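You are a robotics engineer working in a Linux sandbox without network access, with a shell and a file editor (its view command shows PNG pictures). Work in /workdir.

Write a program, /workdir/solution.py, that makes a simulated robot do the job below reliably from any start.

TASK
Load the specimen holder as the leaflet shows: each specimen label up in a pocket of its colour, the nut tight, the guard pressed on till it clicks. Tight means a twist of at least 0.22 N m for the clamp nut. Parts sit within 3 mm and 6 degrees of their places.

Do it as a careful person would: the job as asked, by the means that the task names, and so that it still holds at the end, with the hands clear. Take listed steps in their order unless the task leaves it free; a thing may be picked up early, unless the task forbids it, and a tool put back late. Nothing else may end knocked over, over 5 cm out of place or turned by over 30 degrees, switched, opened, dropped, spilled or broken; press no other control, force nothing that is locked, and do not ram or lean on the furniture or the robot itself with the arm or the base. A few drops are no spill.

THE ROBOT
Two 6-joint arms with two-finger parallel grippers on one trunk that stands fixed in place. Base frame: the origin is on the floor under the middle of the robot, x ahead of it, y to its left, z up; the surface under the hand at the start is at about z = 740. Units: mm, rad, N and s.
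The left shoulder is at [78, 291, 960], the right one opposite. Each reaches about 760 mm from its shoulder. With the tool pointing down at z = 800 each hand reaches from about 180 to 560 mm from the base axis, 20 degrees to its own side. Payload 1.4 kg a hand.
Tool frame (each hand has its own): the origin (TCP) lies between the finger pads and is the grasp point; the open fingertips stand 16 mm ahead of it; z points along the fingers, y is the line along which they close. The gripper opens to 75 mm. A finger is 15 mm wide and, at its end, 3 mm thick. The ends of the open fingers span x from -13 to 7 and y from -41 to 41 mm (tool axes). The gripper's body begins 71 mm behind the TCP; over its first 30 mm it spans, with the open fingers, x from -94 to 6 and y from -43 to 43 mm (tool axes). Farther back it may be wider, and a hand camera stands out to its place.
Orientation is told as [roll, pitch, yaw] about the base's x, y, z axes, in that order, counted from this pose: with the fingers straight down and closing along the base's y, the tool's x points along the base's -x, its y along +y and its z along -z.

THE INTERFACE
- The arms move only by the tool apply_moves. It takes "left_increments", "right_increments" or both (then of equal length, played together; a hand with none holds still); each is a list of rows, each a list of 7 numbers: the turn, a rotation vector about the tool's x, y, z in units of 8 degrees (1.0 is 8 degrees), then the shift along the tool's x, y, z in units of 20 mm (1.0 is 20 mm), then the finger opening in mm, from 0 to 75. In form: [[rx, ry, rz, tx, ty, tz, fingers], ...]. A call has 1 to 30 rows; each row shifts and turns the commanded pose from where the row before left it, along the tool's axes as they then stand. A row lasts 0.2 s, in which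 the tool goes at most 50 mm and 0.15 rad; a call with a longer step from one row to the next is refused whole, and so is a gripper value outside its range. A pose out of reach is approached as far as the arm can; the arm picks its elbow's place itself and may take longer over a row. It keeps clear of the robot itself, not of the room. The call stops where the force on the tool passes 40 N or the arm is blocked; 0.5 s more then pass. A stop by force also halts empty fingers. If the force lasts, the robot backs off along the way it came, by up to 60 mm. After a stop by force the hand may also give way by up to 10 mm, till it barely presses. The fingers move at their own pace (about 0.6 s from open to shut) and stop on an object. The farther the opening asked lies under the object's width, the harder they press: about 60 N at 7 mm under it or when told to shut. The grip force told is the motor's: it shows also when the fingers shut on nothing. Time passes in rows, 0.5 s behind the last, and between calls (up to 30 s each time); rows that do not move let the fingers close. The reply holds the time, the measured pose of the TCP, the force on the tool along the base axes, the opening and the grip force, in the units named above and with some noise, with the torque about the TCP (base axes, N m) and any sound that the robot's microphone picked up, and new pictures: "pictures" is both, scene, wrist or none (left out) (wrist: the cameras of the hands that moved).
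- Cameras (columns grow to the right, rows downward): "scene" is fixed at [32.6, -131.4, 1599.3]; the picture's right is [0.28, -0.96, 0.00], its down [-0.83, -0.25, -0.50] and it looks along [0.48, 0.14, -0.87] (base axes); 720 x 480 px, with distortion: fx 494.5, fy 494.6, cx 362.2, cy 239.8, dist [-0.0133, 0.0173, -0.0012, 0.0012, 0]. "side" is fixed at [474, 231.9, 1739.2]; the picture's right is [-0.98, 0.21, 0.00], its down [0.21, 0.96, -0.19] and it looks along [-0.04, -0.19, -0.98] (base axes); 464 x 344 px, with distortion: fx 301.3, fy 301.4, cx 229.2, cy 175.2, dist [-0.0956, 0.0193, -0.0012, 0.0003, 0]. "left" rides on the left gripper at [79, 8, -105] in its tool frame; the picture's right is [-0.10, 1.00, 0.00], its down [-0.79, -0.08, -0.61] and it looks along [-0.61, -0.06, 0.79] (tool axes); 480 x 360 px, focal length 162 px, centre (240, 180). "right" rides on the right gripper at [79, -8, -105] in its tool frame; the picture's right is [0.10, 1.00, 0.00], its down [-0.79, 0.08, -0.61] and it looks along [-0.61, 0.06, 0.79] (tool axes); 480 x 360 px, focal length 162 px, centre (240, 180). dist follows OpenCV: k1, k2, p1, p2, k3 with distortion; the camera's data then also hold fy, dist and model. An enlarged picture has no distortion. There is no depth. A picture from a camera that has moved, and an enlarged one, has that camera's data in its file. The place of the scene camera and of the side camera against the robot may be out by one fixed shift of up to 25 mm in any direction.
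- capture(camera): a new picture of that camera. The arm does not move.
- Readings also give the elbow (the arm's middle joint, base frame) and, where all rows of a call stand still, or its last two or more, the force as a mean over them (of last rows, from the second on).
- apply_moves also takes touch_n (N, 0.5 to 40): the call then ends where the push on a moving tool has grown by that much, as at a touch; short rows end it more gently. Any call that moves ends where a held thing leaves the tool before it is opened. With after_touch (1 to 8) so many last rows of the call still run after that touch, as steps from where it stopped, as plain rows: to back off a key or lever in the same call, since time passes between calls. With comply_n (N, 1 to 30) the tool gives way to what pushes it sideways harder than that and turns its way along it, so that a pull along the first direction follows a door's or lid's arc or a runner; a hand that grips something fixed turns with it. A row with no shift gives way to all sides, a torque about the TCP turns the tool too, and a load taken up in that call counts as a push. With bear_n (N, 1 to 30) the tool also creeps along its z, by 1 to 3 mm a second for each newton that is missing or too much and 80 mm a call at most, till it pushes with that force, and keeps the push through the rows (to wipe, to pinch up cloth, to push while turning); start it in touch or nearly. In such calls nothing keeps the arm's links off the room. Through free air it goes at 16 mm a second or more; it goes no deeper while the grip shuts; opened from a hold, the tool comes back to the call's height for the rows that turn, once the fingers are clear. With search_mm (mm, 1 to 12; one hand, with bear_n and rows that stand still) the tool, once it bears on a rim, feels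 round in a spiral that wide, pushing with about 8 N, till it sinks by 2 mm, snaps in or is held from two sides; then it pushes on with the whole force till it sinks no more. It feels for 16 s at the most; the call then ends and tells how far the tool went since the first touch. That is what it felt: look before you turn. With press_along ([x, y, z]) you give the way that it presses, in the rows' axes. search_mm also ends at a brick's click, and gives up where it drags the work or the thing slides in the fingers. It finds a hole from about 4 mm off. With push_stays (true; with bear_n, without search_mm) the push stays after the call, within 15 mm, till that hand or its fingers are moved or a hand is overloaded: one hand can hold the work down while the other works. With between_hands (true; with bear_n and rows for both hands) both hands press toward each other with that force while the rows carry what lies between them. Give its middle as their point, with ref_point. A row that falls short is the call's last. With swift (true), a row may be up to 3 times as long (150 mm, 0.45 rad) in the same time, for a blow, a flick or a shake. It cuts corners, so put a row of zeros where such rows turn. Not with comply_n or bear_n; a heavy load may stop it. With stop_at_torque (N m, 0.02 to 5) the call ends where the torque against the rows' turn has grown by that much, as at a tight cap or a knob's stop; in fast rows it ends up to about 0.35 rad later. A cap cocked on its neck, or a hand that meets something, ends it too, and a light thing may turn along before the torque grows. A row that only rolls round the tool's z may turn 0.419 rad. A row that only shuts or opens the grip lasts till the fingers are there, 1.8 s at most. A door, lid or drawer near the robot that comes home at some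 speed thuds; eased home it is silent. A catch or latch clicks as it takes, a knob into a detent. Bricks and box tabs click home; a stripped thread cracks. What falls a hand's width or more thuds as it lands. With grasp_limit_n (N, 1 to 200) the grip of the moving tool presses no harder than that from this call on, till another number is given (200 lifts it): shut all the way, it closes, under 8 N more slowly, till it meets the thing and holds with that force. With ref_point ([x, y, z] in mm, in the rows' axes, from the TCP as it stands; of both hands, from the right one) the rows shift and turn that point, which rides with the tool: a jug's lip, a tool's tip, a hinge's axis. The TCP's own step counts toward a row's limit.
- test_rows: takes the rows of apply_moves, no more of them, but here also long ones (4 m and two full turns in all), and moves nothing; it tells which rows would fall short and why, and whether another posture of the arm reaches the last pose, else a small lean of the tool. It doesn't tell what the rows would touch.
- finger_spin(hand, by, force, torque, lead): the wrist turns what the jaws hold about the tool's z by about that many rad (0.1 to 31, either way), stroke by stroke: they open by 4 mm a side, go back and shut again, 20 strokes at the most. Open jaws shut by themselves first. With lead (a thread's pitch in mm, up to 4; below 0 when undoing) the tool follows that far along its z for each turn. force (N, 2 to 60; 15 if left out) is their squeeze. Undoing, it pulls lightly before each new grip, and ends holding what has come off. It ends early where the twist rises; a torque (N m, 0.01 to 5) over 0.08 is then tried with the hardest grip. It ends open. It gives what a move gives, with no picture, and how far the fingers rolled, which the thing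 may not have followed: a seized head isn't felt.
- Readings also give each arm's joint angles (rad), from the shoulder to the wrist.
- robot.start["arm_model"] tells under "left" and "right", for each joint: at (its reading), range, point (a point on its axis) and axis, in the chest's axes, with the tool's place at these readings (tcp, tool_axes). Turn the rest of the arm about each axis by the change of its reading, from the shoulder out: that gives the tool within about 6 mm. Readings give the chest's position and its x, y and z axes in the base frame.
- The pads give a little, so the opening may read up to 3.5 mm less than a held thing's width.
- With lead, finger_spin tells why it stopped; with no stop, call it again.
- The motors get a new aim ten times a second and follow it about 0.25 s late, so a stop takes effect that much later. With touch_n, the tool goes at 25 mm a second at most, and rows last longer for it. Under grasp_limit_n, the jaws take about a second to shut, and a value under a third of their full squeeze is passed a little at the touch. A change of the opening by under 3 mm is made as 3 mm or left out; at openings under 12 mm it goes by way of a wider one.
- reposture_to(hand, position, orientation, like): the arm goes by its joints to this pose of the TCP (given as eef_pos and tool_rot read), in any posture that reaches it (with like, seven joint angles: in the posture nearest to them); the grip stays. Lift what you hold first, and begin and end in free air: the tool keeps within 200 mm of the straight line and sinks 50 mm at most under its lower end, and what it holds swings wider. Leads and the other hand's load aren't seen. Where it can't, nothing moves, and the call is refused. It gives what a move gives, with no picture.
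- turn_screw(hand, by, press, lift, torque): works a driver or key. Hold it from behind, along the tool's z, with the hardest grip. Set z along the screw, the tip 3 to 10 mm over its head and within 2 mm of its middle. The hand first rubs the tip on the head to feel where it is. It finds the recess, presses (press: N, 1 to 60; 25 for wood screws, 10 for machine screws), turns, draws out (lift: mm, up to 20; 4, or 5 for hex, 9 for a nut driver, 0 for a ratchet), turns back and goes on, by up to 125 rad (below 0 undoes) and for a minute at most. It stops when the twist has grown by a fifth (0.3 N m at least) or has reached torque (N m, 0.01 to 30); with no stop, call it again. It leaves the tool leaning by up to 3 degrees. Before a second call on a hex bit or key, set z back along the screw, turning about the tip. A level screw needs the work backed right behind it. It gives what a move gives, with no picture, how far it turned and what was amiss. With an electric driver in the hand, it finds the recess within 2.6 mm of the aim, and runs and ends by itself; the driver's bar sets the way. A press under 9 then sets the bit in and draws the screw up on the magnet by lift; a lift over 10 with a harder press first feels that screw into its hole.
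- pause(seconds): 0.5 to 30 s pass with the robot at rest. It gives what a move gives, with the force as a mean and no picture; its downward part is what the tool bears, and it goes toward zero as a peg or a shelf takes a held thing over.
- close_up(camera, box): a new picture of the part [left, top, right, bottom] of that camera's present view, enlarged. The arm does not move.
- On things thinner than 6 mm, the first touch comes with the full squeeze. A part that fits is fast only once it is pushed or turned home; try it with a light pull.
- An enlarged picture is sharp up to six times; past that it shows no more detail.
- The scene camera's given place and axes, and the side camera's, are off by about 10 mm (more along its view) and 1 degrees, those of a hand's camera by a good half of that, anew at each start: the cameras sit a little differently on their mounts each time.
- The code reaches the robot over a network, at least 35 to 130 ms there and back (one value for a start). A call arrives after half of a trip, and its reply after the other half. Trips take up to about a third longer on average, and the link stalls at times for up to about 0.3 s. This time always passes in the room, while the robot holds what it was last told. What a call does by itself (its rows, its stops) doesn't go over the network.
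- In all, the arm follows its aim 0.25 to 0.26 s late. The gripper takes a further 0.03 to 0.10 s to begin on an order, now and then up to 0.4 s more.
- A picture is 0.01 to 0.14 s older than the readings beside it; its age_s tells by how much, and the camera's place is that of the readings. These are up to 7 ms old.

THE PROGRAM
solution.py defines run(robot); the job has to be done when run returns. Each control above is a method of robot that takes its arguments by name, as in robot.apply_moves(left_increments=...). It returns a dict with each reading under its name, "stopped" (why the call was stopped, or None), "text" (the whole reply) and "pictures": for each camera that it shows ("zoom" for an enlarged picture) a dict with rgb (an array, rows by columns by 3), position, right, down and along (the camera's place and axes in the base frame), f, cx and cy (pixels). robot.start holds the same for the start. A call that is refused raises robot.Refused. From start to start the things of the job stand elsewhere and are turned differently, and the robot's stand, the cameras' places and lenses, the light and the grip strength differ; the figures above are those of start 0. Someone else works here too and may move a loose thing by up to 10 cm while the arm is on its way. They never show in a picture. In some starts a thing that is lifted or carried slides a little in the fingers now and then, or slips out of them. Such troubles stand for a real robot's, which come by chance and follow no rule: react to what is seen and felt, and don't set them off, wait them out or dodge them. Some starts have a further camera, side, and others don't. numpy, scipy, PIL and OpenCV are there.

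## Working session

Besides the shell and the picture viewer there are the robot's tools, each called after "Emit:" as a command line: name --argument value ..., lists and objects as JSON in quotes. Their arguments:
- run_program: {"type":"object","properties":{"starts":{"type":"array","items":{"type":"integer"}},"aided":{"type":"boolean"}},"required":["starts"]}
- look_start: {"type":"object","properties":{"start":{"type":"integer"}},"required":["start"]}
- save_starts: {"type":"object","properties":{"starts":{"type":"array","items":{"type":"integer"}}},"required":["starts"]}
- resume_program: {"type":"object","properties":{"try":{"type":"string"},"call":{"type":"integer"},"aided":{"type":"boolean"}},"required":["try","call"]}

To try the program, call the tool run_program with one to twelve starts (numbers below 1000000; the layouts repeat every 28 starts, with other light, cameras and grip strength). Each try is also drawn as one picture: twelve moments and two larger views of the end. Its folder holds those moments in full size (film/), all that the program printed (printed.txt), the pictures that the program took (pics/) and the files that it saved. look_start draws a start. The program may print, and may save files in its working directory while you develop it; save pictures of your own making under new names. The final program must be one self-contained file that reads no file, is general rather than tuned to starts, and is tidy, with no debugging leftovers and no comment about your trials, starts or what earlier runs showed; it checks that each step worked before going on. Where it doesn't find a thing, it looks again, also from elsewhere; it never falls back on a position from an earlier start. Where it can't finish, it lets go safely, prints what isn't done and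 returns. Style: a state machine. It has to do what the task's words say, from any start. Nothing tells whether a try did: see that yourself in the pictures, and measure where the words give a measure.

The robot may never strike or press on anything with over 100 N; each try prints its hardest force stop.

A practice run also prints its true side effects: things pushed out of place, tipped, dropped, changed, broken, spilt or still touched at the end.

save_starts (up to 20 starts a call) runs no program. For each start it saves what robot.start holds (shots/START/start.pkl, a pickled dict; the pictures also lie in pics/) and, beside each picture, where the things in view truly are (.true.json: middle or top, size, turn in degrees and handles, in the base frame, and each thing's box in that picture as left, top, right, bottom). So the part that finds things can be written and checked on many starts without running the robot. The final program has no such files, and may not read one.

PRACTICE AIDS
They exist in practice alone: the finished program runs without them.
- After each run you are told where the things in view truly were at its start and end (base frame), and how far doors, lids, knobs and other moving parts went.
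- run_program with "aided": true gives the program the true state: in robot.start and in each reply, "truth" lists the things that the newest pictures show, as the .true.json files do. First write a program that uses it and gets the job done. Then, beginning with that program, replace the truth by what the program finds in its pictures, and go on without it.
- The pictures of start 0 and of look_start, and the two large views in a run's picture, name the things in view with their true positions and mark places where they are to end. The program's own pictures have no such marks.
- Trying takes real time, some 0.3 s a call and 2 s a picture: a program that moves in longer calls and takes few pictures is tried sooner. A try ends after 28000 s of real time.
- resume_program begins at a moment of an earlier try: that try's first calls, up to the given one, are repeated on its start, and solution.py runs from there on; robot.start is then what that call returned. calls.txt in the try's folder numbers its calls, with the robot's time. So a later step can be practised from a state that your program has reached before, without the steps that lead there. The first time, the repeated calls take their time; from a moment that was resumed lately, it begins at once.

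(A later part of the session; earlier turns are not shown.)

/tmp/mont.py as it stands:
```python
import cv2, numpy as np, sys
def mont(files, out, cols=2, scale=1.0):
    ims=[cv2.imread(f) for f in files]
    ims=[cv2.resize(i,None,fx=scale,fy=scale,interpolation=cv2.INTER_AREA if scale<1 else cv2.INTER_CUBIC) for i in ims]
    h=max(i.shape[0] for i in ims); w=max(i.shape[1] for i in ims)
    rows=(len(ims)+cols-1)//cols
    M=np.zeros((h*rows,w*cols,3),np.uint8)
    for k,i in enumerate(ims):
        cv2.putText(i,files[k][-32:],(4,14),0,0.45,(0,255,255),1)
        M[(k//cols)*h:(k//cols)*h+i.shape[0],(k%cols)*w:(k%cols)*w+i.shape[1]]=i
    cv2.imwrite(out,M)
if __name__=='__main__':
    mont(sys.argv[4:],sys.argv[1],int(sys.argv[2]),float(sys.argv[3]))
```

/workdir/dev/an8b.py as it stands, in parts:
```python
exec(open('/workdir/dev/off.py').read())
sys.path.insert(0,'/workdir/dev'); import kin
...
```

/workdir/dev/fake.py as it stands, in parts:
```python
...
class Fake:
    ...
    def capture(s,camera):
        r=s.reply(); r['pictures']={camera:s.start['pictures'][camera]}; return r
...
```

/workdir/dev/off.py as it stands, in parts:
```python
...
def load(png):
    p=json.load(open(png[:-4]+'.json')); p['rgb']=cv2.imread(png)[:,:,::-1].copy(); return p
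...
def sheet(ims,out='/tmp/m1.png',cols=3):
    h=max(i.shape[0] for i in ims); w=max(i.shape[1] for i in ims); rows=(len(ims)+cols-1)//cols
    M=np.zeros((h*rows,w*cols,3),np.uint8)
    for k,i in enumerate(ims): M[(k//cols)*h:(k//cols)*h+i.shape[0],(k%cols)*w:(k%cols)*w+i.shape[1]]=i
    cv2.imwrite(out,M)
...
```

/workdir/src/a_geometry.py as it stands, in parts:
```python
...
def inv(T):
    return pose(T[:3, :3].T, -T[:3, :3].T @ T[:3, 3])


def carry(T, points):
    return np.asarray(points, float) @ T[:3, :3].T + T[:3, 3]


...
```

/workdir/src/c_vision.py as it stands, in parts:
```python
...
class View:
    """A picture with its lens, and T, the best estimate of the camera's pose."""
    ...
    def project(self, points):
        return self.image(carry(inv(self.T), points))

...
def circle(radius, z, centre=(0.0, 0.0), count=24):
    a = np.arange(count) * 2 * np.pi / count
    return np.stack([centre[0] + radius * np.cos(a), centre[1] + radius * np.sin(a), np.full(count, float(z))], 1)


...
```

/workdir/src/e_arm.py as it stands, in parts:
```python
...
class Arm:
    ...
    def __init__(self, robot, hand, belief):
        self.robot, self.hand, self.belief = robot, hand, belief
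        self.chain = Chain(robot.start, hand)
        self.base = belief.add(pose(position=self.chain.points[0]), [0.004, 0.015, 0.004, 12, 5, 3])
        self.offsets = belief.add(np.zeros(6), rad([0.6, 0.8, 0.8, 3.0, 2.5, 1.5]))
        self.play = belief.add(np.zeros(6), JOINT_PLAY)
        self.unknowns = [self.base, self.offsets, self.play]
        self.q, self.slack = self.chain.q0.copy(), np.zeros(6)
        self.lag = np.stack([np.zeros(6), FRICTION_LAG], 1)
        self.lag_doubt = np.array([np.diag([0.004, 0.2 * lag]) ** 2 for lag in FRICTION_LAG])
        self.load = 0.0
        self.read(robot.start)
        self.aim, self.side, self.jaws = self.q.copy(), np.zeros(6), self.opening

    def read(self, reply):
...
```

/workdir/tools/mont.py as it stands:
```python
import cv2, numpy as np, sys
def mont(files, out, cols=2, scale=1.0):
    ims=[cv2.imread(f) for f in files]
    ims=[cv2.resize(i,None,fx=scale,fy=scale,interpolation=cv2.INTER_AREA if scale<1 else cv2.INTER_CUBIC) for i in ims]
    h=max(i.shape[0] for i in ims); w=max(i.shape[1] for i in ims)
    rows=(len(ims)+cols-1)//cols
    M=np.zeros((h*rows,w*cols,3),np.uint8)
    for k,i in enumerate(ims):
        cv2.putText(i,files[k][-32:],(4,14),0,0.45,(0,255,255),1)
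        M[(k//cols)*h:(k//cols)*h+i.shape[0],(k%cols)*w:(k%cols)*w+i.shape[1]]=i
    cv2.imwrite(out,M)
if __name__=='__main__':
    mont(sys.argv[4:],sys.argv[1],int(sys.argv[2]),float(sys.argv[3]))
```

Emit:
run_program --starts '[0,3,7,9,10,11]'

```text
start 0: the program ran to its end; ended at 123 s after 71 calls; force stops 0; side effects: none; picture: runs/009_start0/film.png
truly, at the start (base frame, mm): loading plate middle [573.0, -61.0, 753.0], turned -127.0 degrees; holder disc middle [743.0, 151.0, 774.0], turned -124.0 degrees; black specimen middle [368.0, -256.0, 752.0], turned -120.0 degrees; green specimen middle [529.0, -286.0, 752.0], turned 58.0 degrees; red specimen middle [504.0, 122.0, 752.0], turned 43.0 degrees; black specimen middle [342.0, -158.0, 752.0], turned 136.0 degrees; green specimen middle [261.0, -76.0, 752.0], turned 118.0 degrees; red specimen middle [378.0, 16.0, 752.0], turned -1.0 degrees; pressure plate middle [584.0, 265.0, 749.0], turned 107.0 degrees; clamp nut middle [395.0, -131.0, 747.0], turned 135.0 degrees; thread guard middle [431.0, 154.0, 750.0], turned -151.0 degrees; black plug middle [206.0, -238.0, 747.0], turned 45.0 degrees; red plug middle [146.0, -151.0, 747.0], turned 45.0 degrees; blue plug middle [221.0, -296.0, 747.0], turned 45.0 degrees; rectifier middle [311.0, -431.0, 791.0], turned -135.0 degrees
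truly, at the end (base frame, mm): loading plate middle [573.0, -61.0, 753.0], turned -127.0 degrees; holder disc middle [743.0, 151.0, 774.0], turned -124.0 degrees; black specimen middle [368.0, -256.0, 752.0], turned -120.0 degrees; green specimen middle [529.0, -286.0, 752.0], turned 58.0 degrees; red specimen middle [504.0, 122.0, 752.0], turned 43.0 degrees; black specimen middle [342.0, -158.0, 752.0], turned 136.0 degrees; green specimen middle [261.0, -76.0, 752.0], turned 118.0 degrees; red specimen middle [378.0, 16.0, 752.0], turned -1.0 degrees; pressure plate middle [584.0, 265.0, 749.0], turned 107.0 degrees; clamp nut middle [395.0, -131.0, 747.0], turned 135.0 degrees; thread guard middle [431.0, 154.0, 750.0], turned -151.0 degrees
left 380 arrive [-1.8  2.6 -1.3] down [-0.4  0.7 -1.7] settle0 [-0.4  0.7 -1.7] down [ 0.2 -0.9  0.3] settle2 [ 0.5 -0.1 -0.8]
left 520 arrive [2.2 1.7 2. ] down [-2.8 -3.   0.7] settle2 [-0.5  0.3 -0.4] down [-1.2 -0.6 -0.6] settle4 [ 0.3  1.4 -0.8]
left 590 arrive [3.  2.5 2.1] down [ 0.1  1.1 -0.6] settle2 [-0.8 -0.  -1.9] down [-0.6  0.3  1.2] settle0 [-0.6  0.4  1.2]
left 640 arrive [ 7.3 -4.4  8.2] down [ -7.3   3.5 -17.7] settle4 [-0.8  0.8 -3.3] down [ 0.9 -0.6  4.7] settle2 [-0.1 -0.2 -0.2]
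left lag [[ 4.4 -8.8 -5.6  3.2  0.8  0.9]
 [ 6.1 29.9 17.1 23.2 13.3 12.9]]
right 380 arrive [-5.2 -1.  -3.4] down [0.8 1.2 1.9] settle1 [ 0.5  0.8 -0.9] down [-0.3 -0.4  0.2] settle0 [-0.3 -0.4  0.2]
right 520 arrive [ 5.1 -2.4  2. ] down [-0.7  0.2  1.2] settle0 [-0.7  0.1  1.2] down [0.1 1.  1.1] settle1 [ 0.   0.1 -0.8]
right 590 arrive [ 2.8 -2.9  1.1] down [-1.   0.9 -0.6] settle2 [-0.1 -0.  -1.9] down [-1.   0.  -1.1] settle4 [-0.5 -0.4 -3.9]
right 640 arrive [-3.4 -5.9  1.1] down [ 3.6 -0.2 -1.5] settle4 [0.7 1.4 3.5] down [-0.5  0.2  3.4] settle2 [-0.2  0.   2.5]
right lag [[ 2.7 -1.8 -9.5 -3.   0.2 -0.7]
 [ 4.9 32.8 21.8 21.8 15.8 14.7]]

start 3: the program ran to its end; ended at 129 s after 74 calls; force stops 0; side effects: none; picture: runs/009_start3/film.png
truly, at the start (base frame, mm): loading plate middle [607.0, -92.0, 753.0], turned 47.0 degrees; holder disc middle [792.0, 133.0, 774.0], turned -44.0 degrees; black specimen middle [351.0, -278.0, 752.0], turned -8.0 degrees; green specimen middle [444.0, -49.0, 752.0], turned -1.0 degrees; red specimen middle [530.0, -199.0, 752.0], turned -120.0 degrees; black specimen middle [463.0, -175.0, 752.0], turned -171.0 degrees; green specimen middle [263.0, -169.0, 752.0], turned -179.0 degrees; red specimen middle [359.0, -190.0, 752.0], turned 120.0 degrees; pressure plate middle [573.0, 154.0, 749.0], turned 146.0 degrees; clamp nut middle [425.0, 23.0, 747.0], turned 148.0 degrees; thread guard middle [363.0, -48.0, 750.0], turned 6.0 degrees; rectifier middle [346.0, -467.0, 791.0], turned -135.0 degrees; blue plug middle [257.0, -332.0, 747.0], turned 45.0 degrees; black plug middle [241.0, -274.0, 747.0], turned 45.0 degrees; red plug middle [182.0, -186.0, 747.0], turned 45.0 degrees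; hull cell middle [187.0, -598.0, 811.0], turned -135.0 degrees
truly, at the end (base frame, mm): loading plate middle [607.0, -92.0, 753.0], turned 47.0 degrees; holder disc middle [792.0, 133.0, 774.0], turned -44.0 degrees; black specimen middle [351.0, -278.0, 752.0], turned -8.0 degrees; green specimen middle [444.0, -49.0, 752.0], turned -1.0 degrees; red specimen middle [530.0, -199.0, 752.0], turned -120.0 degrees; black specimen middle [463.0, -175.0, 752.0], turned -171.0 degrees; green specimen middle [263.0, -169.0, 752.0], turned -179.0 degrees; red specimen middle [359.0, -190.0, 752.0], turned 120.0 degrees; pressure plate middle [573.0, 154.0, 749.0], turned 146.0 degrees; clamp nut middle [425.0, 23.0, 747.0], turned 148.0 degrees; thread guard middle [363.0, -48.0, 750.0], turned 6.0 degrees
left 380 arrive [-1.  -0.7 -2.5] down [-0.6 -0.4 -0.4] settle0 [-0.6 -0.4 -0.4] down [-1.   0.1 -0. ] settle1 [-0.3  0.7 -0.2]
left 520 arrive [2.  5.1 3. ] down [ 0.1 -1.7  0.1] settle4 [-0.6  1.7 -1.4] down [ 0.1 -2.6  3.1] settle4 [-0.2  0.5 -0.9]
left 590 arrive [3.3 3.  2.9] down [-0.  -0.5 -0.7] settle0 [-0.  -0.4 -0.7] down [ 0.6 -0.5  1.5] settle1 [ 0.5 -0.4  0.9]
left 640 arrive [-0.3 -0.8  0. ] down [ 0.8 -2.3 16. ] settle4 [-1.9  1.6 -8.2] down [ 0.9 -1.   3.9] settle4 [ 0.8 -0.6  1.8]
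left lag [[-0.3  6.8 -5.   3.9 -1.5 -0.2]
 [ 5.6 24.9 16.9 19.9 17.9 12.1]]
right 380 arrive [-1.2 -3.3 -2.9] down [3.2 0.6 1. ] settle2 [-0.3 -0.5 -1.3] down [ 0.2  0.3 -0.2] settle0 [ 0.1  0.4 -0.1]
right 520 arrive [-0.9 -0.7  2. ] down [0.2 1.8 1. ] settle3 [-0.1 -0.7 -1.3] down [0.2 0.4 1.2] settle0 [0.3 0.4 1.3]
right 590 arrive [ 1.4 -2.   0.9] down [-1.   0.1 -4.7] settle4 [-0.6 -0.5 -4.8] down [0.5 1.7 4. ] settle1 [0.2 0.7 1.4]
right 640 arrive [-3.1  2.6  3.5] down [-1.3 -0.9 -2.7] settle1 [-0.  -0.1 -1.2] down [ 1.  -0.1  1.3] settle4 [0.1 0.4 0.2]
right lag [[  0.8   2.7 -14.8   6.1  -0.5  -0.3]
 [  5.5  29.6  19.4  22.9  15.7  12.4]]

start 7: the program ran to its end; ended at 119 s after 67 calls; force stops 0; side effects: none; picture: runs/009_start7/film.png
truly, at the start (base frame, mm): loading plate middle [513.0, -60.0, 753.0], turned -135.0 degrees; holder disc middle [720.0, 82.0, 774.0], turned -134.0 degrees; black specimen middle [544.0, -364.0, 752.0], turned -11.0 degrees; green specimen middle [454.0, -190.0, 752.0], turned 153.0 degrees; red specimen middle [365.0, -108.0, 752.0], turned -74.0 degrees; black specimen middle [369.0, -195.0, 752.0], turned 5.0 degrees; green specimen middle [518.0, -258.0, 752.0], turned -153.0 degrees; red specimen middle [316.0, 52.0, 752.0], turned -31.0 degrees; pressure plate middle [564.0, 208.0, 749.0], turned 35.0 degrees; clamp nut middle [629.0, -141.0, 747.0], turned 160.0 degrees; thread guard middle [418.0, 99.0, 750.0], turned -61.0 degrees; black plug middle [170.0, -274.0, 747.0], turned 45.0 degrees; blue plug middle [186.0, -332.0, 747.0], turned 45.0 degrees; rectifier middle [276.0, -467.0, 791.0], turned -135.0 degrees
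truly, at the end (base frame, mm): loading plate middle [513.0, -60.0, 753.0], turned -135.0 degrees; holder disc middle [720.0, 82.0, 774.0], turned -134.0 degrees; black specimen middle [544.0, -364.0, 752.0], turned -11.0 degrees; green specimen middle [454.0, -190.0, 752.0], turned 153.0 degrees; red specimen middle [365.0, -108.0, 752.0], turned -74.0 degrees; black specimen middle [369.0, -195.0, 752.0], turned 5.0 degrees; green specimen middle [518.0, -258.0, 752.0], turned -153.0 degrees; red specimen middle [316.0, 52.0, 752.0], turned -31.0 degrees; pressure plate middle [564.0, 208.0, 749.0], turned 35.0 degrees; clamp nut middle [629.0, -141.0, 747.0], turned 160.0 degrees; thread guard middle [418.0, 99.0, 750.0], turned -61.0 degrees
left 380 arrive [-0.  -0.1 -2.4] down [-1.8  0.7  0. ] settle1 [ 0.2  0.6 -0.3] down [ 1.5 -0.5  0.1] settle1 [-0.5  0.6 -0.8]
left 520 arrive [0.5 4.1 0.6] down [ 0.6 -2.3  0.7] settle2 [ 0.3 -0.   1.3] down [-0.6  0.6 -0.6] settle2 [-0.2 -0.1 -1.6]
left 590 arrive [1.  0.2 2.4] down [-0.8  1.8 -2.8] settle4 [ 1.1 -1.2  3.7] down [-0.5 -0.6 -0.5] settle2 [ 0.4  0.6 -0.6]
left 640 arrive [-0.6 -2.8  3.3] down [-1.3 -2.   2.7] settle1 [-0.6 -0.5 -0.5] down [ 0.8  0.9 -0.3] settle4 [-0.3  0.7 -4.2]
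left lag [[ 0.6 -1.1 -2.3 -5.6 -2.6  1. ]
 [ 5.6 28.1 20.6 18.4 16.3 14. ]]
right 380 arrive [-0.5  0.4 -0.8] down [ 0.9 -1.5  0.9] settle3 [-0.3 -0.8 -0.4] down [ 0.  -0.   0.5] settle0 [-0.   0.   0.5]
right 520 arrive [1.  0.6 1.4] down [-0.6  0.4  1.7] settle0 [-0.6  0.5  1.7] down [-0.4  0.5  1.3] settle0 [-0.4  0.5  1.3]
right 590 arrive [ 1.1 -1.8  0. ] down [-0.9  0.2 -1.9] settle1 [-0.7  0.2 -1.8] down [0.2 1.7 4.8] settle1 [-0.6 -0.5 -1.6]
right 640 arrive [-1.7 -1.  -3.4] down [ 0.9 -1.4 -2.9] settle4 [-0.3  0.1 -3.3] down [ 0.4  0.  -0.1] settle0 [ 0.3  0.1 -0.1]
right lag [[ 0.3 -1.5 -0.7 -1.2 -0.3  2.1]
 [ 5.1 28.3 19.3 23.  14.  13. ]]

start 9: the program ran to its end; ended at 125 s after 74 calls; force stops 0; side effects: none; picture: runs/009_start9/film.png
truly, at the start (base frame, mm): loading plate middle [526.0, -59.0, 753.0], turned -140.0 degrees; holder disc middle [747.0, 165.0, 774.0], turned 165.0 degrees; black specimen middle [584.0, 129.0, 752.0], turned -143.0 degrees; green specimen middle [347.0, -91.0, 752.0], turned 158.0 degrees; red specimen middle [449.0, -159.0, 752.0], turned -51.0 degrees; black specimen middle [322.0, -30.0, 752.0], turned 89.0 degrees; green specimen middle [541.0, -250.0, 752.0], turned 58.0 degrees; red specimen middle [369.0, 128.0, 752.0], turned 39.0 degrees; pressure plate middle [554.0, 251.0, 749.0], turned 132.0 degrees; clamp nut middle [334.0, 63.0, 747.0], turned -143.0 degrees; thread guard middle [437.0, -237.0, 750.0], turned -114.0 degrees; black plug middle [206.0, -238.0, 747.0], turned 45.0 degrees; red plug middle [146.0, -151.0, 747.0], turned 45.0 degrees; blue plug middle [221.0, -296.0, 747.0], turned 45.0 degrees; rectifier middle [311.0, -431.0, 791.0], turned -135.0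 degrees
truly, at the end (base frame, mm): loading plate middle [526.0, -59.0, 753.0], turned -140.0 degrees; holder disc middle [747.0, 165.0, 774.0], turned 165.0 degrees; black specimen middle [584.0, 129.0, 752.0], turned -143.0 degrees; green specimen middle [347.0, -91.0, 752.0], turned 158.0 degrees; red specimen middle [449.0, -159.0, 752.0], turned -51.0 degrees; black specimen middle [322.0, -30.0, 752.0], turned 89.0 degrees; green specimen middle [541.0, -250.0, 752.0], turned 58.0 degrees; red specimen middle [369.0, 128.0, 752.0], turned 39.0 degrees; pressure plate middle [554.0, 251.0, 749.0], turned 132.0 degrees; clamp nut middle [334.0, 63.0, 747.0], turned -143.0 degrees; thread guard middle [437.0, -237.0, 750.0], turned -114.0 degrees
left 380 arrive [-2.3  2.  -3.8] down [ 0.9 -0.6  1.4] settle1 [ 0.4 -0.3  0. ] down [-0.3 -0.2  0.7] settle0 [-0.3 -0.2  0.7]
left 520 arrive [1.3 0.4 1.3] down [-4.6 -1.1 -4.2] settle4 [ 0.9 -0.6  0.6] down [ 1.3 -0.8  3.7] settle1 [-0.4  0.4 -1.4]
left 590 arrive [2.3 2.3 1.3] down [ 0.3 -0.6  0.3] settle0 [ 0.3 -0.6  0.2] down [ 0.2  0.2 -0.4] settle0 [ 0.2  0.2 -0.4]
left 640 arrive [ 9.7 -6.1  9.6] down [ -7.9   4.3 -17.6] settle3 [ 0.5  0.1 -0.1] down [ 0.8 -0.4  6.6] settle4 [-1.1  0.4 -1.6]
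left lag [[ 2.9  1.2 -2.4  7.9  1.2  1.2]
 [ 6.  30.2 19.1 25.2 14.7 12.1]]
right 380 arrive [-1.1 -2.6 -3.4] down [ 3.  -0.9  1.3] settle1 [-0.2  0.1 -1.7] down [0.1 0.4 0.2] settle0 [0.1 0.4 0.2]
right 520 arrive [-1.  -0.5  2.4] down [ 0.1  0.9 -0.6] settle4 [ 0.   0.1 -2.4] down [0.8 1.6 1.7] settle4 [ 0.9  0.7 -0.4]
right 590 arrive [4.9 0.4 5.6] down [-1.8 -0.7 -3.7] settle4 [-0.5 -0.8 -1.2] down [-1.2 -1.4 -2.6] settle3 [-0.2 -0.3 -1.4]
right 640 arrive [-3.2  1.4  2.4] down [-1.  -0.1 -0.4] settle3 [ 0.2 -0.7 -1.6] down [1.5 0.6 2.7] settle1 [ 0.7 -0.3 -0.6]
right lag [[-0.9  2.  -8.  -1.1  0.3  1.5]
 [ 5.4 29.1 18.6 21.2 15.9 12.8]]

start 10: the program crashed; ended at 60 s after 42 calls; force stops 0; side effects: none; picture: runs/009_start10/film.png
truly, at the start (base frame, mm): loading plate middle [567.0, -139.0, 753.0], turned 46.0 degrees; holder disc middle [734.0, 43.0, 774.0], turned 84.0 degrees; black specimen middle [361.0, -164.0, 752.0], turned 171.0 degrees; green specimen middle [486.0, -283.0, 752.0], turned -91.0 degrees; red specimen middle [264.0, -73.0, 752.0], turned -53.0 degrees; black specimen middle [334.0, -251.0, 752.0], turned 129.0 degrees; green specimen middle [379.0, 48.0, 752.0], turned -136.0 degrees; red specimen middle [409.0, -437.0, 752.0], turned -71.0 degrees; pressure plate middle [592.0, 190.0, 749.0], turned 177.0 degrees; clamp nut middle [533.0, 22.0, 747.0], turned -126.0 degrees; thread guard middle [260.0, -288.0, 750.0], turned 16.0 degrees; black plug middle [170.0, -344.0, 747.0], turned 45.0 degrees; blue plug middle [186.0, -402.0, 747.0], turned 45.0 degrees; rectifier middle [276.0, -537.0, 791.0], turned -135.0 degrees; leaflet middle [760.0, -268.0, 873.0], turned -132.0 degrees
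truly, at the end (base frame, mm): loading plate middle [567.0, -139.0, 753.0], turned 46.0 degrees; holder disc middle [734.0, 43.0, 774.0], turned 84.0 degrees; black specimen middle [361.0, -164.0, 752.0], turned 171.0 degrees; green specimen middle [486.0, -283.0, 752.0], turned -91.0 degrees; red specimen middle [264.0, -73.0, 752.0], turned -53.0 degrees; black specimen middle [334.0, -251.0, 752.0], turned 129.0 degrees; green specimen middle [379.0, 48.0, 752.0], turned -136.0 degrees; red specimen middle [409.0, -437.0, 752.0], turned -71.0 degrees; pressure plate middle [592.0, 190.0, 749.0], turned 177.0 degrees; clamp nut middle [533.0, 22.0, 747.0], turned -126.0 degrees; thread guard middle [260.0, -288.0, 750.0], turned 16.0 degrees; rectifier middle [276.0, -537.0, 791.0], turned -135.0 degrees; blue plug middle [186.0, -402.0, 747.0], turned 45.0 degrees; black plug middle [170.0, -344.0, 747.0], turned 45.0 degrees; hull cell middle [117.0, -668.0, 811.0], turned -135.0 degrees; wiring chart middle [279.0, -817.0, 918.0], turned -135.0 degrees
left 380 arrive [-2.6  0.2 -1.7] down [-0.4 -0.4  0.2] settle0 [-0.3 -0.5  0.3] down [-0.7  2.2 -1.3] settle4 [ 1.2 -0.4 -1.1]
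left 520 arrive [ 4.3 -1.1  2.6] down [-3.2 -1.7  1.5] settle4 [0.8 0.  0.1] down [-0.1  0.8  0.4] settle4 [-0.6  1.  -1.7]
left 590 arrive [0.9 4.5 3.6] down [ 0.4 -0.3 -0.3] settle0 [ 0.4 -0.3 -0.4] down [-0.6  0.5 -2.1] settle4 [-1.1  0.9 -4.7]
left 640 arrive [ 3.3 -1.9  8. ] down [ -3.    1.9 -10.4] settle4 [-1.4  0.5 -4.9] down [ 1.2 -0.4  4.1] settle4 [ 1.2 -0.3 -0.3]
left lag [[  6.6  -7.7 -14.7   6.2   1.7   0.6]
 [  5.5  31.9  20.7  26.5  16.3  12.7]]
Traceback (most recent call last):
  File "solution.py", line 750, in run
    a.follow(a.joint_path(a.solve(park[h])))
    ~~~~~~~~^^^^^^^^^^^^^^^^^^^^^^^^^^^^^^^^
  File "solution.py", line 730, in follow
    q0=a.q.copy(); aim0=a.aim.copy(); lag=a.lag.copy(); f(path,still)
                                                        ~^^^^^^^^^^^^
  File "solution.py", line 663, in follow
    raise Trouble(f"the {self.hand} arm was stopped: {stopped}")
<run_path>.Trouble: the left arm was stopped: stopped in row 20 (left hand): the arm was blocked; the commanded pose is now the measured one

start 11: the program crashed; ended at 2 s after 5 calls; force stops 0; side effects: none; picture: runs/009_start11/film.png
truly, at the start (base frame, mm): loading plate middle [574.0, -79.0, 753.0], turned -137.0 degrees; holder disc middle [716.0, 137.0, 774.0], turned 18.0 degrees; black specimen middle [339.0, -131.0, 752.0], turned -32.0 degrees; green specimen middle [331.0, -59.0, 752.0], turned -153.0 degrees; red specimen middle [402.0, -35.0, 752.0], turned 73.0 degrees; black specimen middle [382.0, 49.0, 752.0], turned -21.0 degrees; green specimen middle [279.0, -99.0, 752.0], turned 179.0 degrees; red specimen middle [422.0, -200.0, 752.0], turned 50.0 degrees; pressure plate middle [541.0, 233.0, 749.0],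 turned -146.0 degrees; clamp nut middle [480.0, 94.0, 747.0], turned 88.0 degrees; thread guard middle [293.0, -226.0, 750.0], turned 155.0 degrees; black plug middle [170.0, -274.0, 747.0], turned 45.0 degrees; blue plug middle [186.0, -332.0, 747.0], turned 45.0 degrees; rectifier middle [276.0, -467.0, 791.0], turned -135.0 degrees; leaflet middle [718.0, -256.0, 873.0], turned -139.0 degrees
truly, at the end (base frame, mm): loading plate middle [574.0, -79.0, 753.0], turned -137.0 degrees; holder disc middle [716.0, 137.0, 774.0], turned 18.0 degrees; black specimen middle [339.0, -131.0, 752.0], turned -32.0 degrees; green specimen middle [331.0, -59.0, 752.0], turned -153.0 degrees; red specimen middle [402.0, -35.0, 752.0], turned 73.0 degrees; black specimen middle [382.0, 49.0, 752.0], turned -21.0 degrees; green specimen middle [279.0, -99.0, 752.0], turned 179.0 degrees; red specimen middle [422.0, -200.0, 752.0], turned 50.0 degrees; pressure plate middle [541.0, 233.0, 749.0], turned -146.0 degrees; clamp nut middle [480.0, 94.0, 747.0], turned 88.0 degrees; thread guard middle [293.0, -226.0, 750.0], turned 155.0 degrees; black plug middle [170.0, -274.0, 747.0], turned 45.0 degrees; blue plug middle [186.0, -332.0, 747.0], turned 45.0 degrees; rectifier middle [276.0, -467.0, 791.0], turned -135.0 degrees; leaflet middle [718.0, -256.0, 873.0], turned -139.0 degrees
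Traceback (most recent call last):
  File "solution.py", line 739, in run
    a=A[h]; A[o].follow(A[o].joint_path(A[o].solve(park[o])))
            ~~~~~~~~~~~^^^^^^^^^^^^^^^^^^^^^^^^^^^^^^^^^^^^^^
  File "solution.py", line 730, in follow
    q0=a.q.copy(); aim0=a.aim.copy(); lag=a.lag.copy(); f(path,still)
                                                        ~^^^^^^^^^^^^
  File "solution.py", line 661, in follow
    stopped = self.send(aims + aims[-1:] * still)
  File "solution.py", line 636, in send
    self.read(self.robot.apply_moves(**{self.hand + "_increments": rows[first:first + 30]}, **options))
              ~~~~~~~~~~~~~~~~~~~~~~^^^^^^^^^^^^^^^^^^^^^^^^^^^^^^^^^^^^^^^^^^^^^^^^^^^^^^^^^^^^^^^^^^
Refused: 75.1 is not a number from 0 to 75
```

```bash
cd /workdir; sed -i 's/self.aim, self.side, self.jaws = self.q.copy(), np.zeros(6), self.opening/self.aim, self.side, self.jaws = self.q.copy(), np.zeros(6), 75.0/' src/e_arm.py; ls runs/009_start10/film runs/009_start0/pics | tr '\n' ' '; tail -3 runs/009_start10/calls.txt | cut -c1-300; python tools/mont.py /tmp/m1.png 3 1 $(ls runs/009_start10/film/*.png | tail -2) $(ls runs/009_start0/pics/*zoom.png | tail -3) $(ls runs/009_start0/pics/*zoom.png | head -1)
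```

```text
runs/009_start0/pics: 000_left.json 000_left.png 000_right.json 000_right.png 000_scene.json 000_scene.png 000_side.json 000_side.png 002_zoom.json 002_zoom.png 004_zoom.json 004_zoom.png 084_zoom.json 084_zoom.png 086_zoom.json 086_zoom.png 090_zoom.json 090_zoom.png  runs/009_start10/film: 00_0s.png 01_7s.png 02_13s.png 03_18s.png 04_23s.png 05_29s.png 06_34s.png 07_40s.png 08_46s.png 09_52s.png 10_60s.png 11_60s.png 40 54.1 s apply_moves
41 55.3 s apply_moves
42 59.8 s apply_moves
```

View /tmp/m1.png

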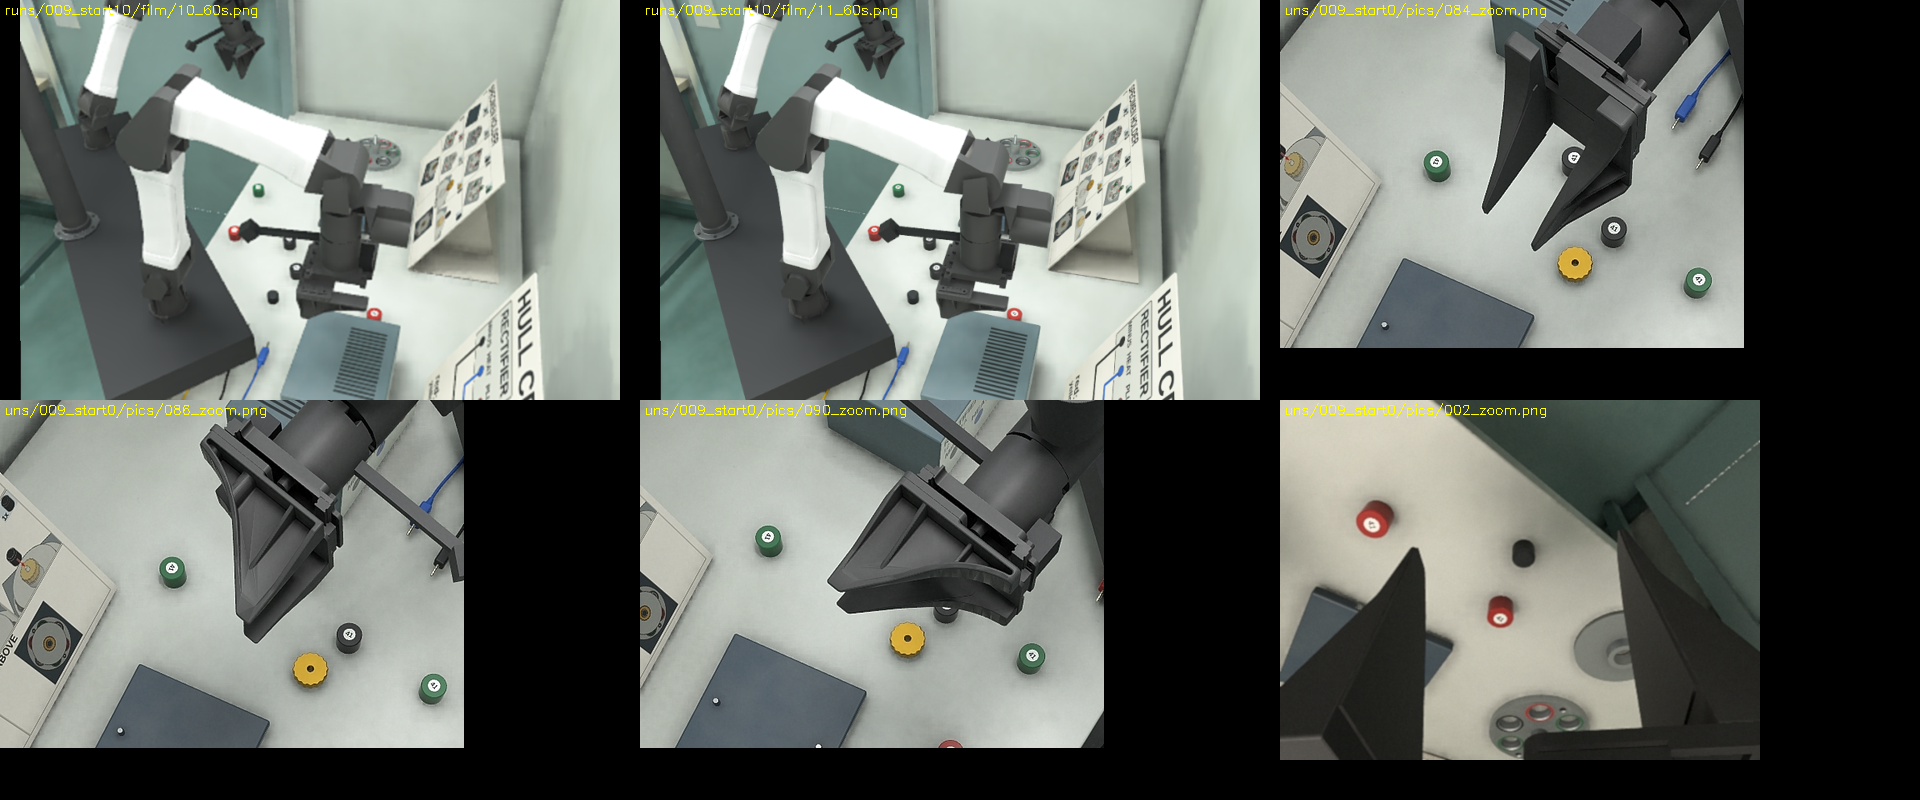

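```bash
cd /workdir; cat > /tmp/t5.py <<'EOF'
exec(open('/workdir/dev/off.py').read())
ims=[]
for s in (10,0,3,1,19,12):
    row=[]
    for cam in('side','scene'):
        v=View(load(f'/workdir/shots/{s}/pics/000_{cam}.png'))
        xs,ys=np.meshgrid(np.arange(1000,0,-3.),np.arange(800,-640,-3.),indexing='ij')
        px=v.project(np.stack([xs,ys,0*xs+740],-1)).astype(np.float32)
        o=cv2.remap(v.rgb,px[...,0],px[...,1],cv2.INTER_LINEAR)[:,:,::-1].astype(np.uint8).copy()
        for x in range(0,1000,200):
            for y in range(-600,800,200): cv2.drawMarker(o,(int((800-y)/3),int((1000-x)/3)),(0,0,255) if y else (255,0,0),0,6)
        cv2.putText(o,f'{s} {cam}',(4,16),0,0.6,(0,255,255),2); row.append(o)
    ims+=row[:1]
sheet(ims,cols=3)
EOF
timeout 100 python /tmp/t5.py
```

```text
(no output)
```

View /tmp/m1.png

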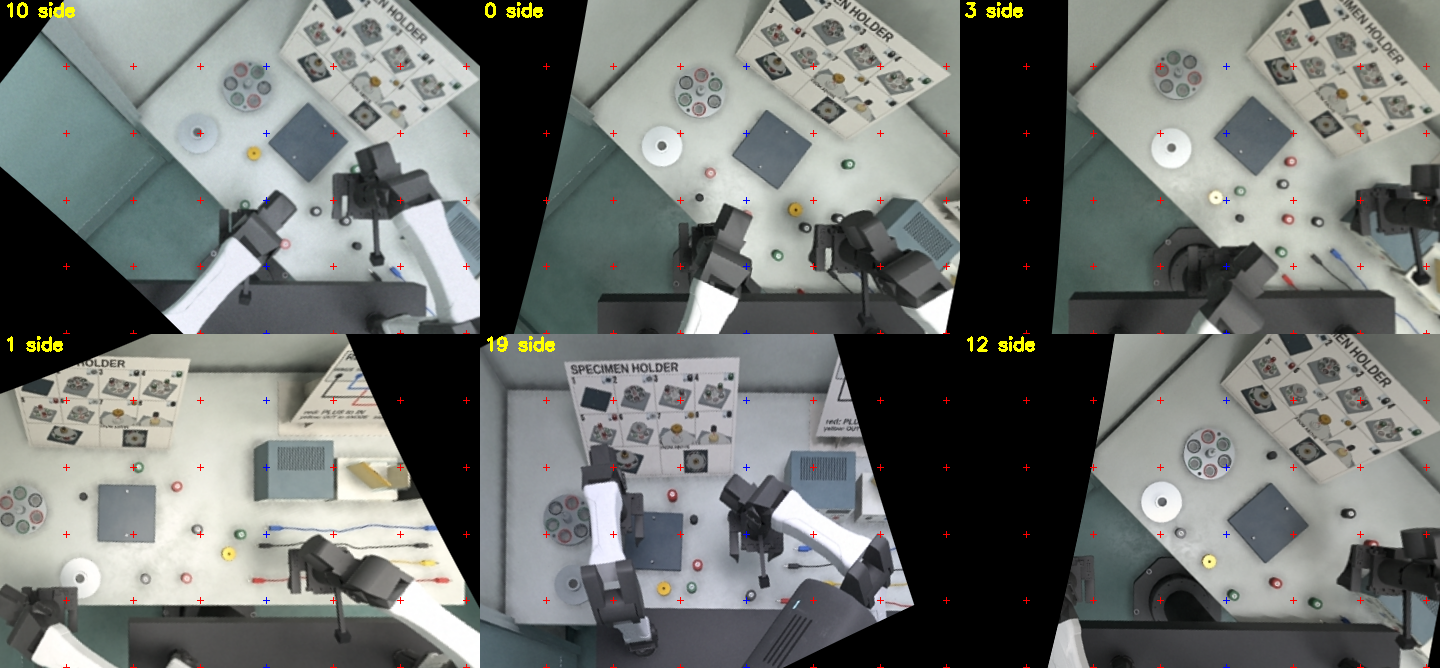

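```bash
cd /workdir; cat > solution.py <<'EOF'
def run(robot):
    print(robot.start['text'][:1500])
    r=robot.capture(camera='left'); r=robot.capture(camera='scene'); r=robot.capture(camera='side')
EOF
python - <<'EOF'
import pickle,numpy as np
np.set_printoptions(precision=3,suppress=True,linewidth=200)
L=pickle.load(open('/workdir/runs/009_start10/log.pkl','rb')); print(L[-1]['q'],L[-1]['aim'])
L=pickle.load(open('/workdir/runs/009_start0/log.pkl','rb')); e=[x for x in L if isinstance(x,dict) and x['h']=='left'][-2]; print(e['q0'],e['want'],e['n'])
EOF
```

```text
[ 0.574  1.082  0.871  0.42   1.364 -0.206] [ 0.572  1.107  0.865  0.455  1.377 -0.193]
[ 0.572  1.085  0.86   0.436  1.354 -0.222] [-0.852  0.241  1.635  1.266  1.568 -0.052] 27
```

Emit:
resume_program --try "009_start10" --call 42

```text
start 10: the program ran to its end; ended at 60 s after 3 calls; force stops 0; side effects: none; picture: runs/010_start10/film.png
truly, at the start (base frame, mm): loading plate middle [567.0, -139.0, 753.0], turned 46.0 degrees; holder disc middle [734.0, 43.0, 774.0], turned 84.0 degrees; black specimen middle [361.0, -164.0, 752.0], turned 171.0 degrees; green specimen middle [486.0, -283.0, 752.0], turned -91.0 degrees; red specimen middle [264.0, -73.0, 752.0], turned -53.0 degrees; black specimen middle [334.0, -251.0, 752.0], turned 129.0 degrees; green specimen middle [379.0, 48.0, 752.0], turned -136.0 degrees; red specimen middle [409.0, -437.0, 752.0], turned -71.0 degrees; pressure plate middle [592.0, 190.0, 749.0], turned 177.0 degrees; clamp nut middle [533.0, 22.0, 747.0], turned -126.0 degrees; thread guard middle [260.0, -288.0, 750.0], turned 16.0 degrees; black plug middle [170.0, -344.0, 747.0], turned 45.0 degrees; blue plug middle [186.0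, -402.0, 747.0], turned 45.0 degrees; rectifier middle [276.0, -537.0, 791.0], turned -135.0 degrees; leaflet middle [760.0, -268.0, 873.0], turned -132.0 degrees
truly, at the end (base frame, mm): loading plate middle [567.0, -139.0, 753.0], turned 46.0 degrees; holder disc middle [734.0, 43.0, 774.0], turned 84.0 degrees; black specimen middle [361.0, -164.0, 752.0], turned 171.0 degrees; green specimen middle [486.0, -283.0, 752.0], turned -91.0 degrees; red specimen middle [264.0, -73.0, 752.0], turned -53.0 degrees; black specimen middle [334.0, -251.0, 752.0], turned 129.0 degrees; green specimen middle [379.0, 48.0, 752.0], turned -136.0 degrees; red specimen middle [409.0, -437.0, 752.0], turned -71.0 degrees; pressure plate middle [592.0, 190.0, 749.0], turned 177.0 degrees; clamp nut middle [533.0, 22.0, 747.0], turned -126.0 degrees; thread guard middle [260.0, -288.0, 750.0], turned 16.0 degrees; rectifier middle [276.0, -537.0, 791.0], turned -135.0 degrees; blue plug middle [186.0, -402.0, 747.0], turned 45.0 degrees; black plug middle [170.0, -344.0, 747.0], turned 45.0 degrees; hull cell middle [117.0, -668.0, 811.0], turned -135.0 degrees; wiring chart middle [279.0, -817.0, 918.0], turned -135.0 degrees
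t: 59.8
left_eef_pos: [475.6, 401.2, 920.3]
left_tool_rot: [-0.061, -0.263, 0.146]
left_ft_force: [-5.5, -1.6, -1.2]
left_wrist_torque: [0.02, 0.02, 0.0]
left_opening: 75.0
left_grip_force: 0.1
left_joint angles: [-0.262, 0.552, 0.0, 1.344, 0.993, 1.48, -0.113]
left_elbow: [212.8, 341.1, 1184.9]
right_eef_pos: [248.9, -480.0, 959.8]
right_tool_rot: [-0.007, -0.002, -0.705]
right_ft_force: [-0.6, -0.6, 0.1]
right_wrist_torque: [0.02, 0.0, -0.01]
right_opening: 75.0
right_grip_force: 0.1
right_joint angles: [-0.75, 0.126, 0.0, 1.772, 1.243, 1.578, -0.045]
right_elbow: [99.1, -336.0, 1222.1]
left joints allow a turn about the tool's z of: [1.92, -2.269]
the left forearm leant on something, up to 11 N
chest position: [-0.1, -0.1, 960.0]
chest axes: [[1.0, 0.0001, 0.0], [-0.0001, 1.0, 0.0001], [0.0, -0.0001, 1.0]]
stops so far: 1
stopped in row 20 (left hand): the arm was blocked; the commanded pose is now the measured one
```

```bash
cd /workdir; ls runs/010_start10/pics; python tools/mont.py /tmp/m1.png 3 1 $(ls runs/010_start10/pics/*.png | tail -3)
```

```text
054_left.json
054_left.png
055_scene.json
055_scene.png
056_side.json
056_side.png
```

View /tmp/m1.png

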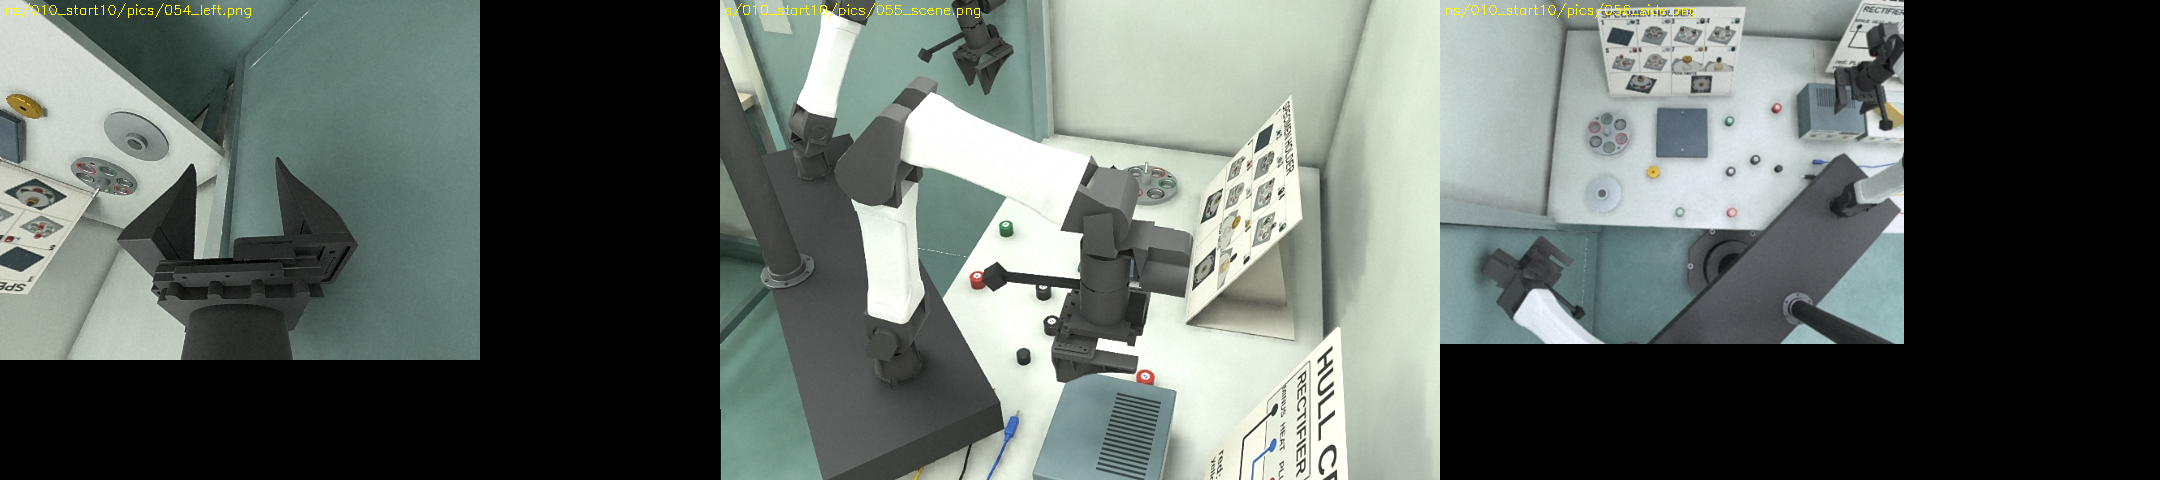

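```bash
cd /workdir
cat > /tmp/t6.py <<'EOF'
exec(open('/workdir/dev/off.py').read())
L=[x for x in pickle.load(open('/workdir/runs/009_start0/log.pkl','rb')) if not isinstance(x,dict)]
ims=[]; k=3
for f,T,plane in zip(('084','086','090'),L,('yz','xz','xz')):
    v=View(load(f'/workdir/runs/009_start0/pics/{f}_zoom.png'))
    eye=carry(inv(T),v.T[:3,3]); print(eye)
    a,z=np.meshgrid(np.arange(-130,70,1/k)+(30 if plane=='yz' else 0),np.arange(-150,50,1/k))
    P=np.stack([0*a-10,a,z],-1) if plane=='yz' else np.stack([a,0*a+np.sign(eye[1])*22,z],-1)
    px=v.project(carry(T,P)).astype(np.float32)
    o=(255*(cv2.remap(v.rgb,px[...,0],px[...,1],cv2.INTER_CUBIC).clip(0,255)/255)**0.6)[:,:,::-1].astype(np.uint8).copy()
    for i in range(0,200,10):
        for j in range(0,200,10): cv2.circle(o,(i*k,j*k),1 if (i%50 or j%50) else 3,(0,0,255),-1)
    ims.append(o)
sheet(ims)
EOF
timeout 100 python /tmp/t6.py
```

```text
[-595.82  205.55   46.17]
[209.99 609.74  23.26]
[-220.06 -601.67   37.55]
```

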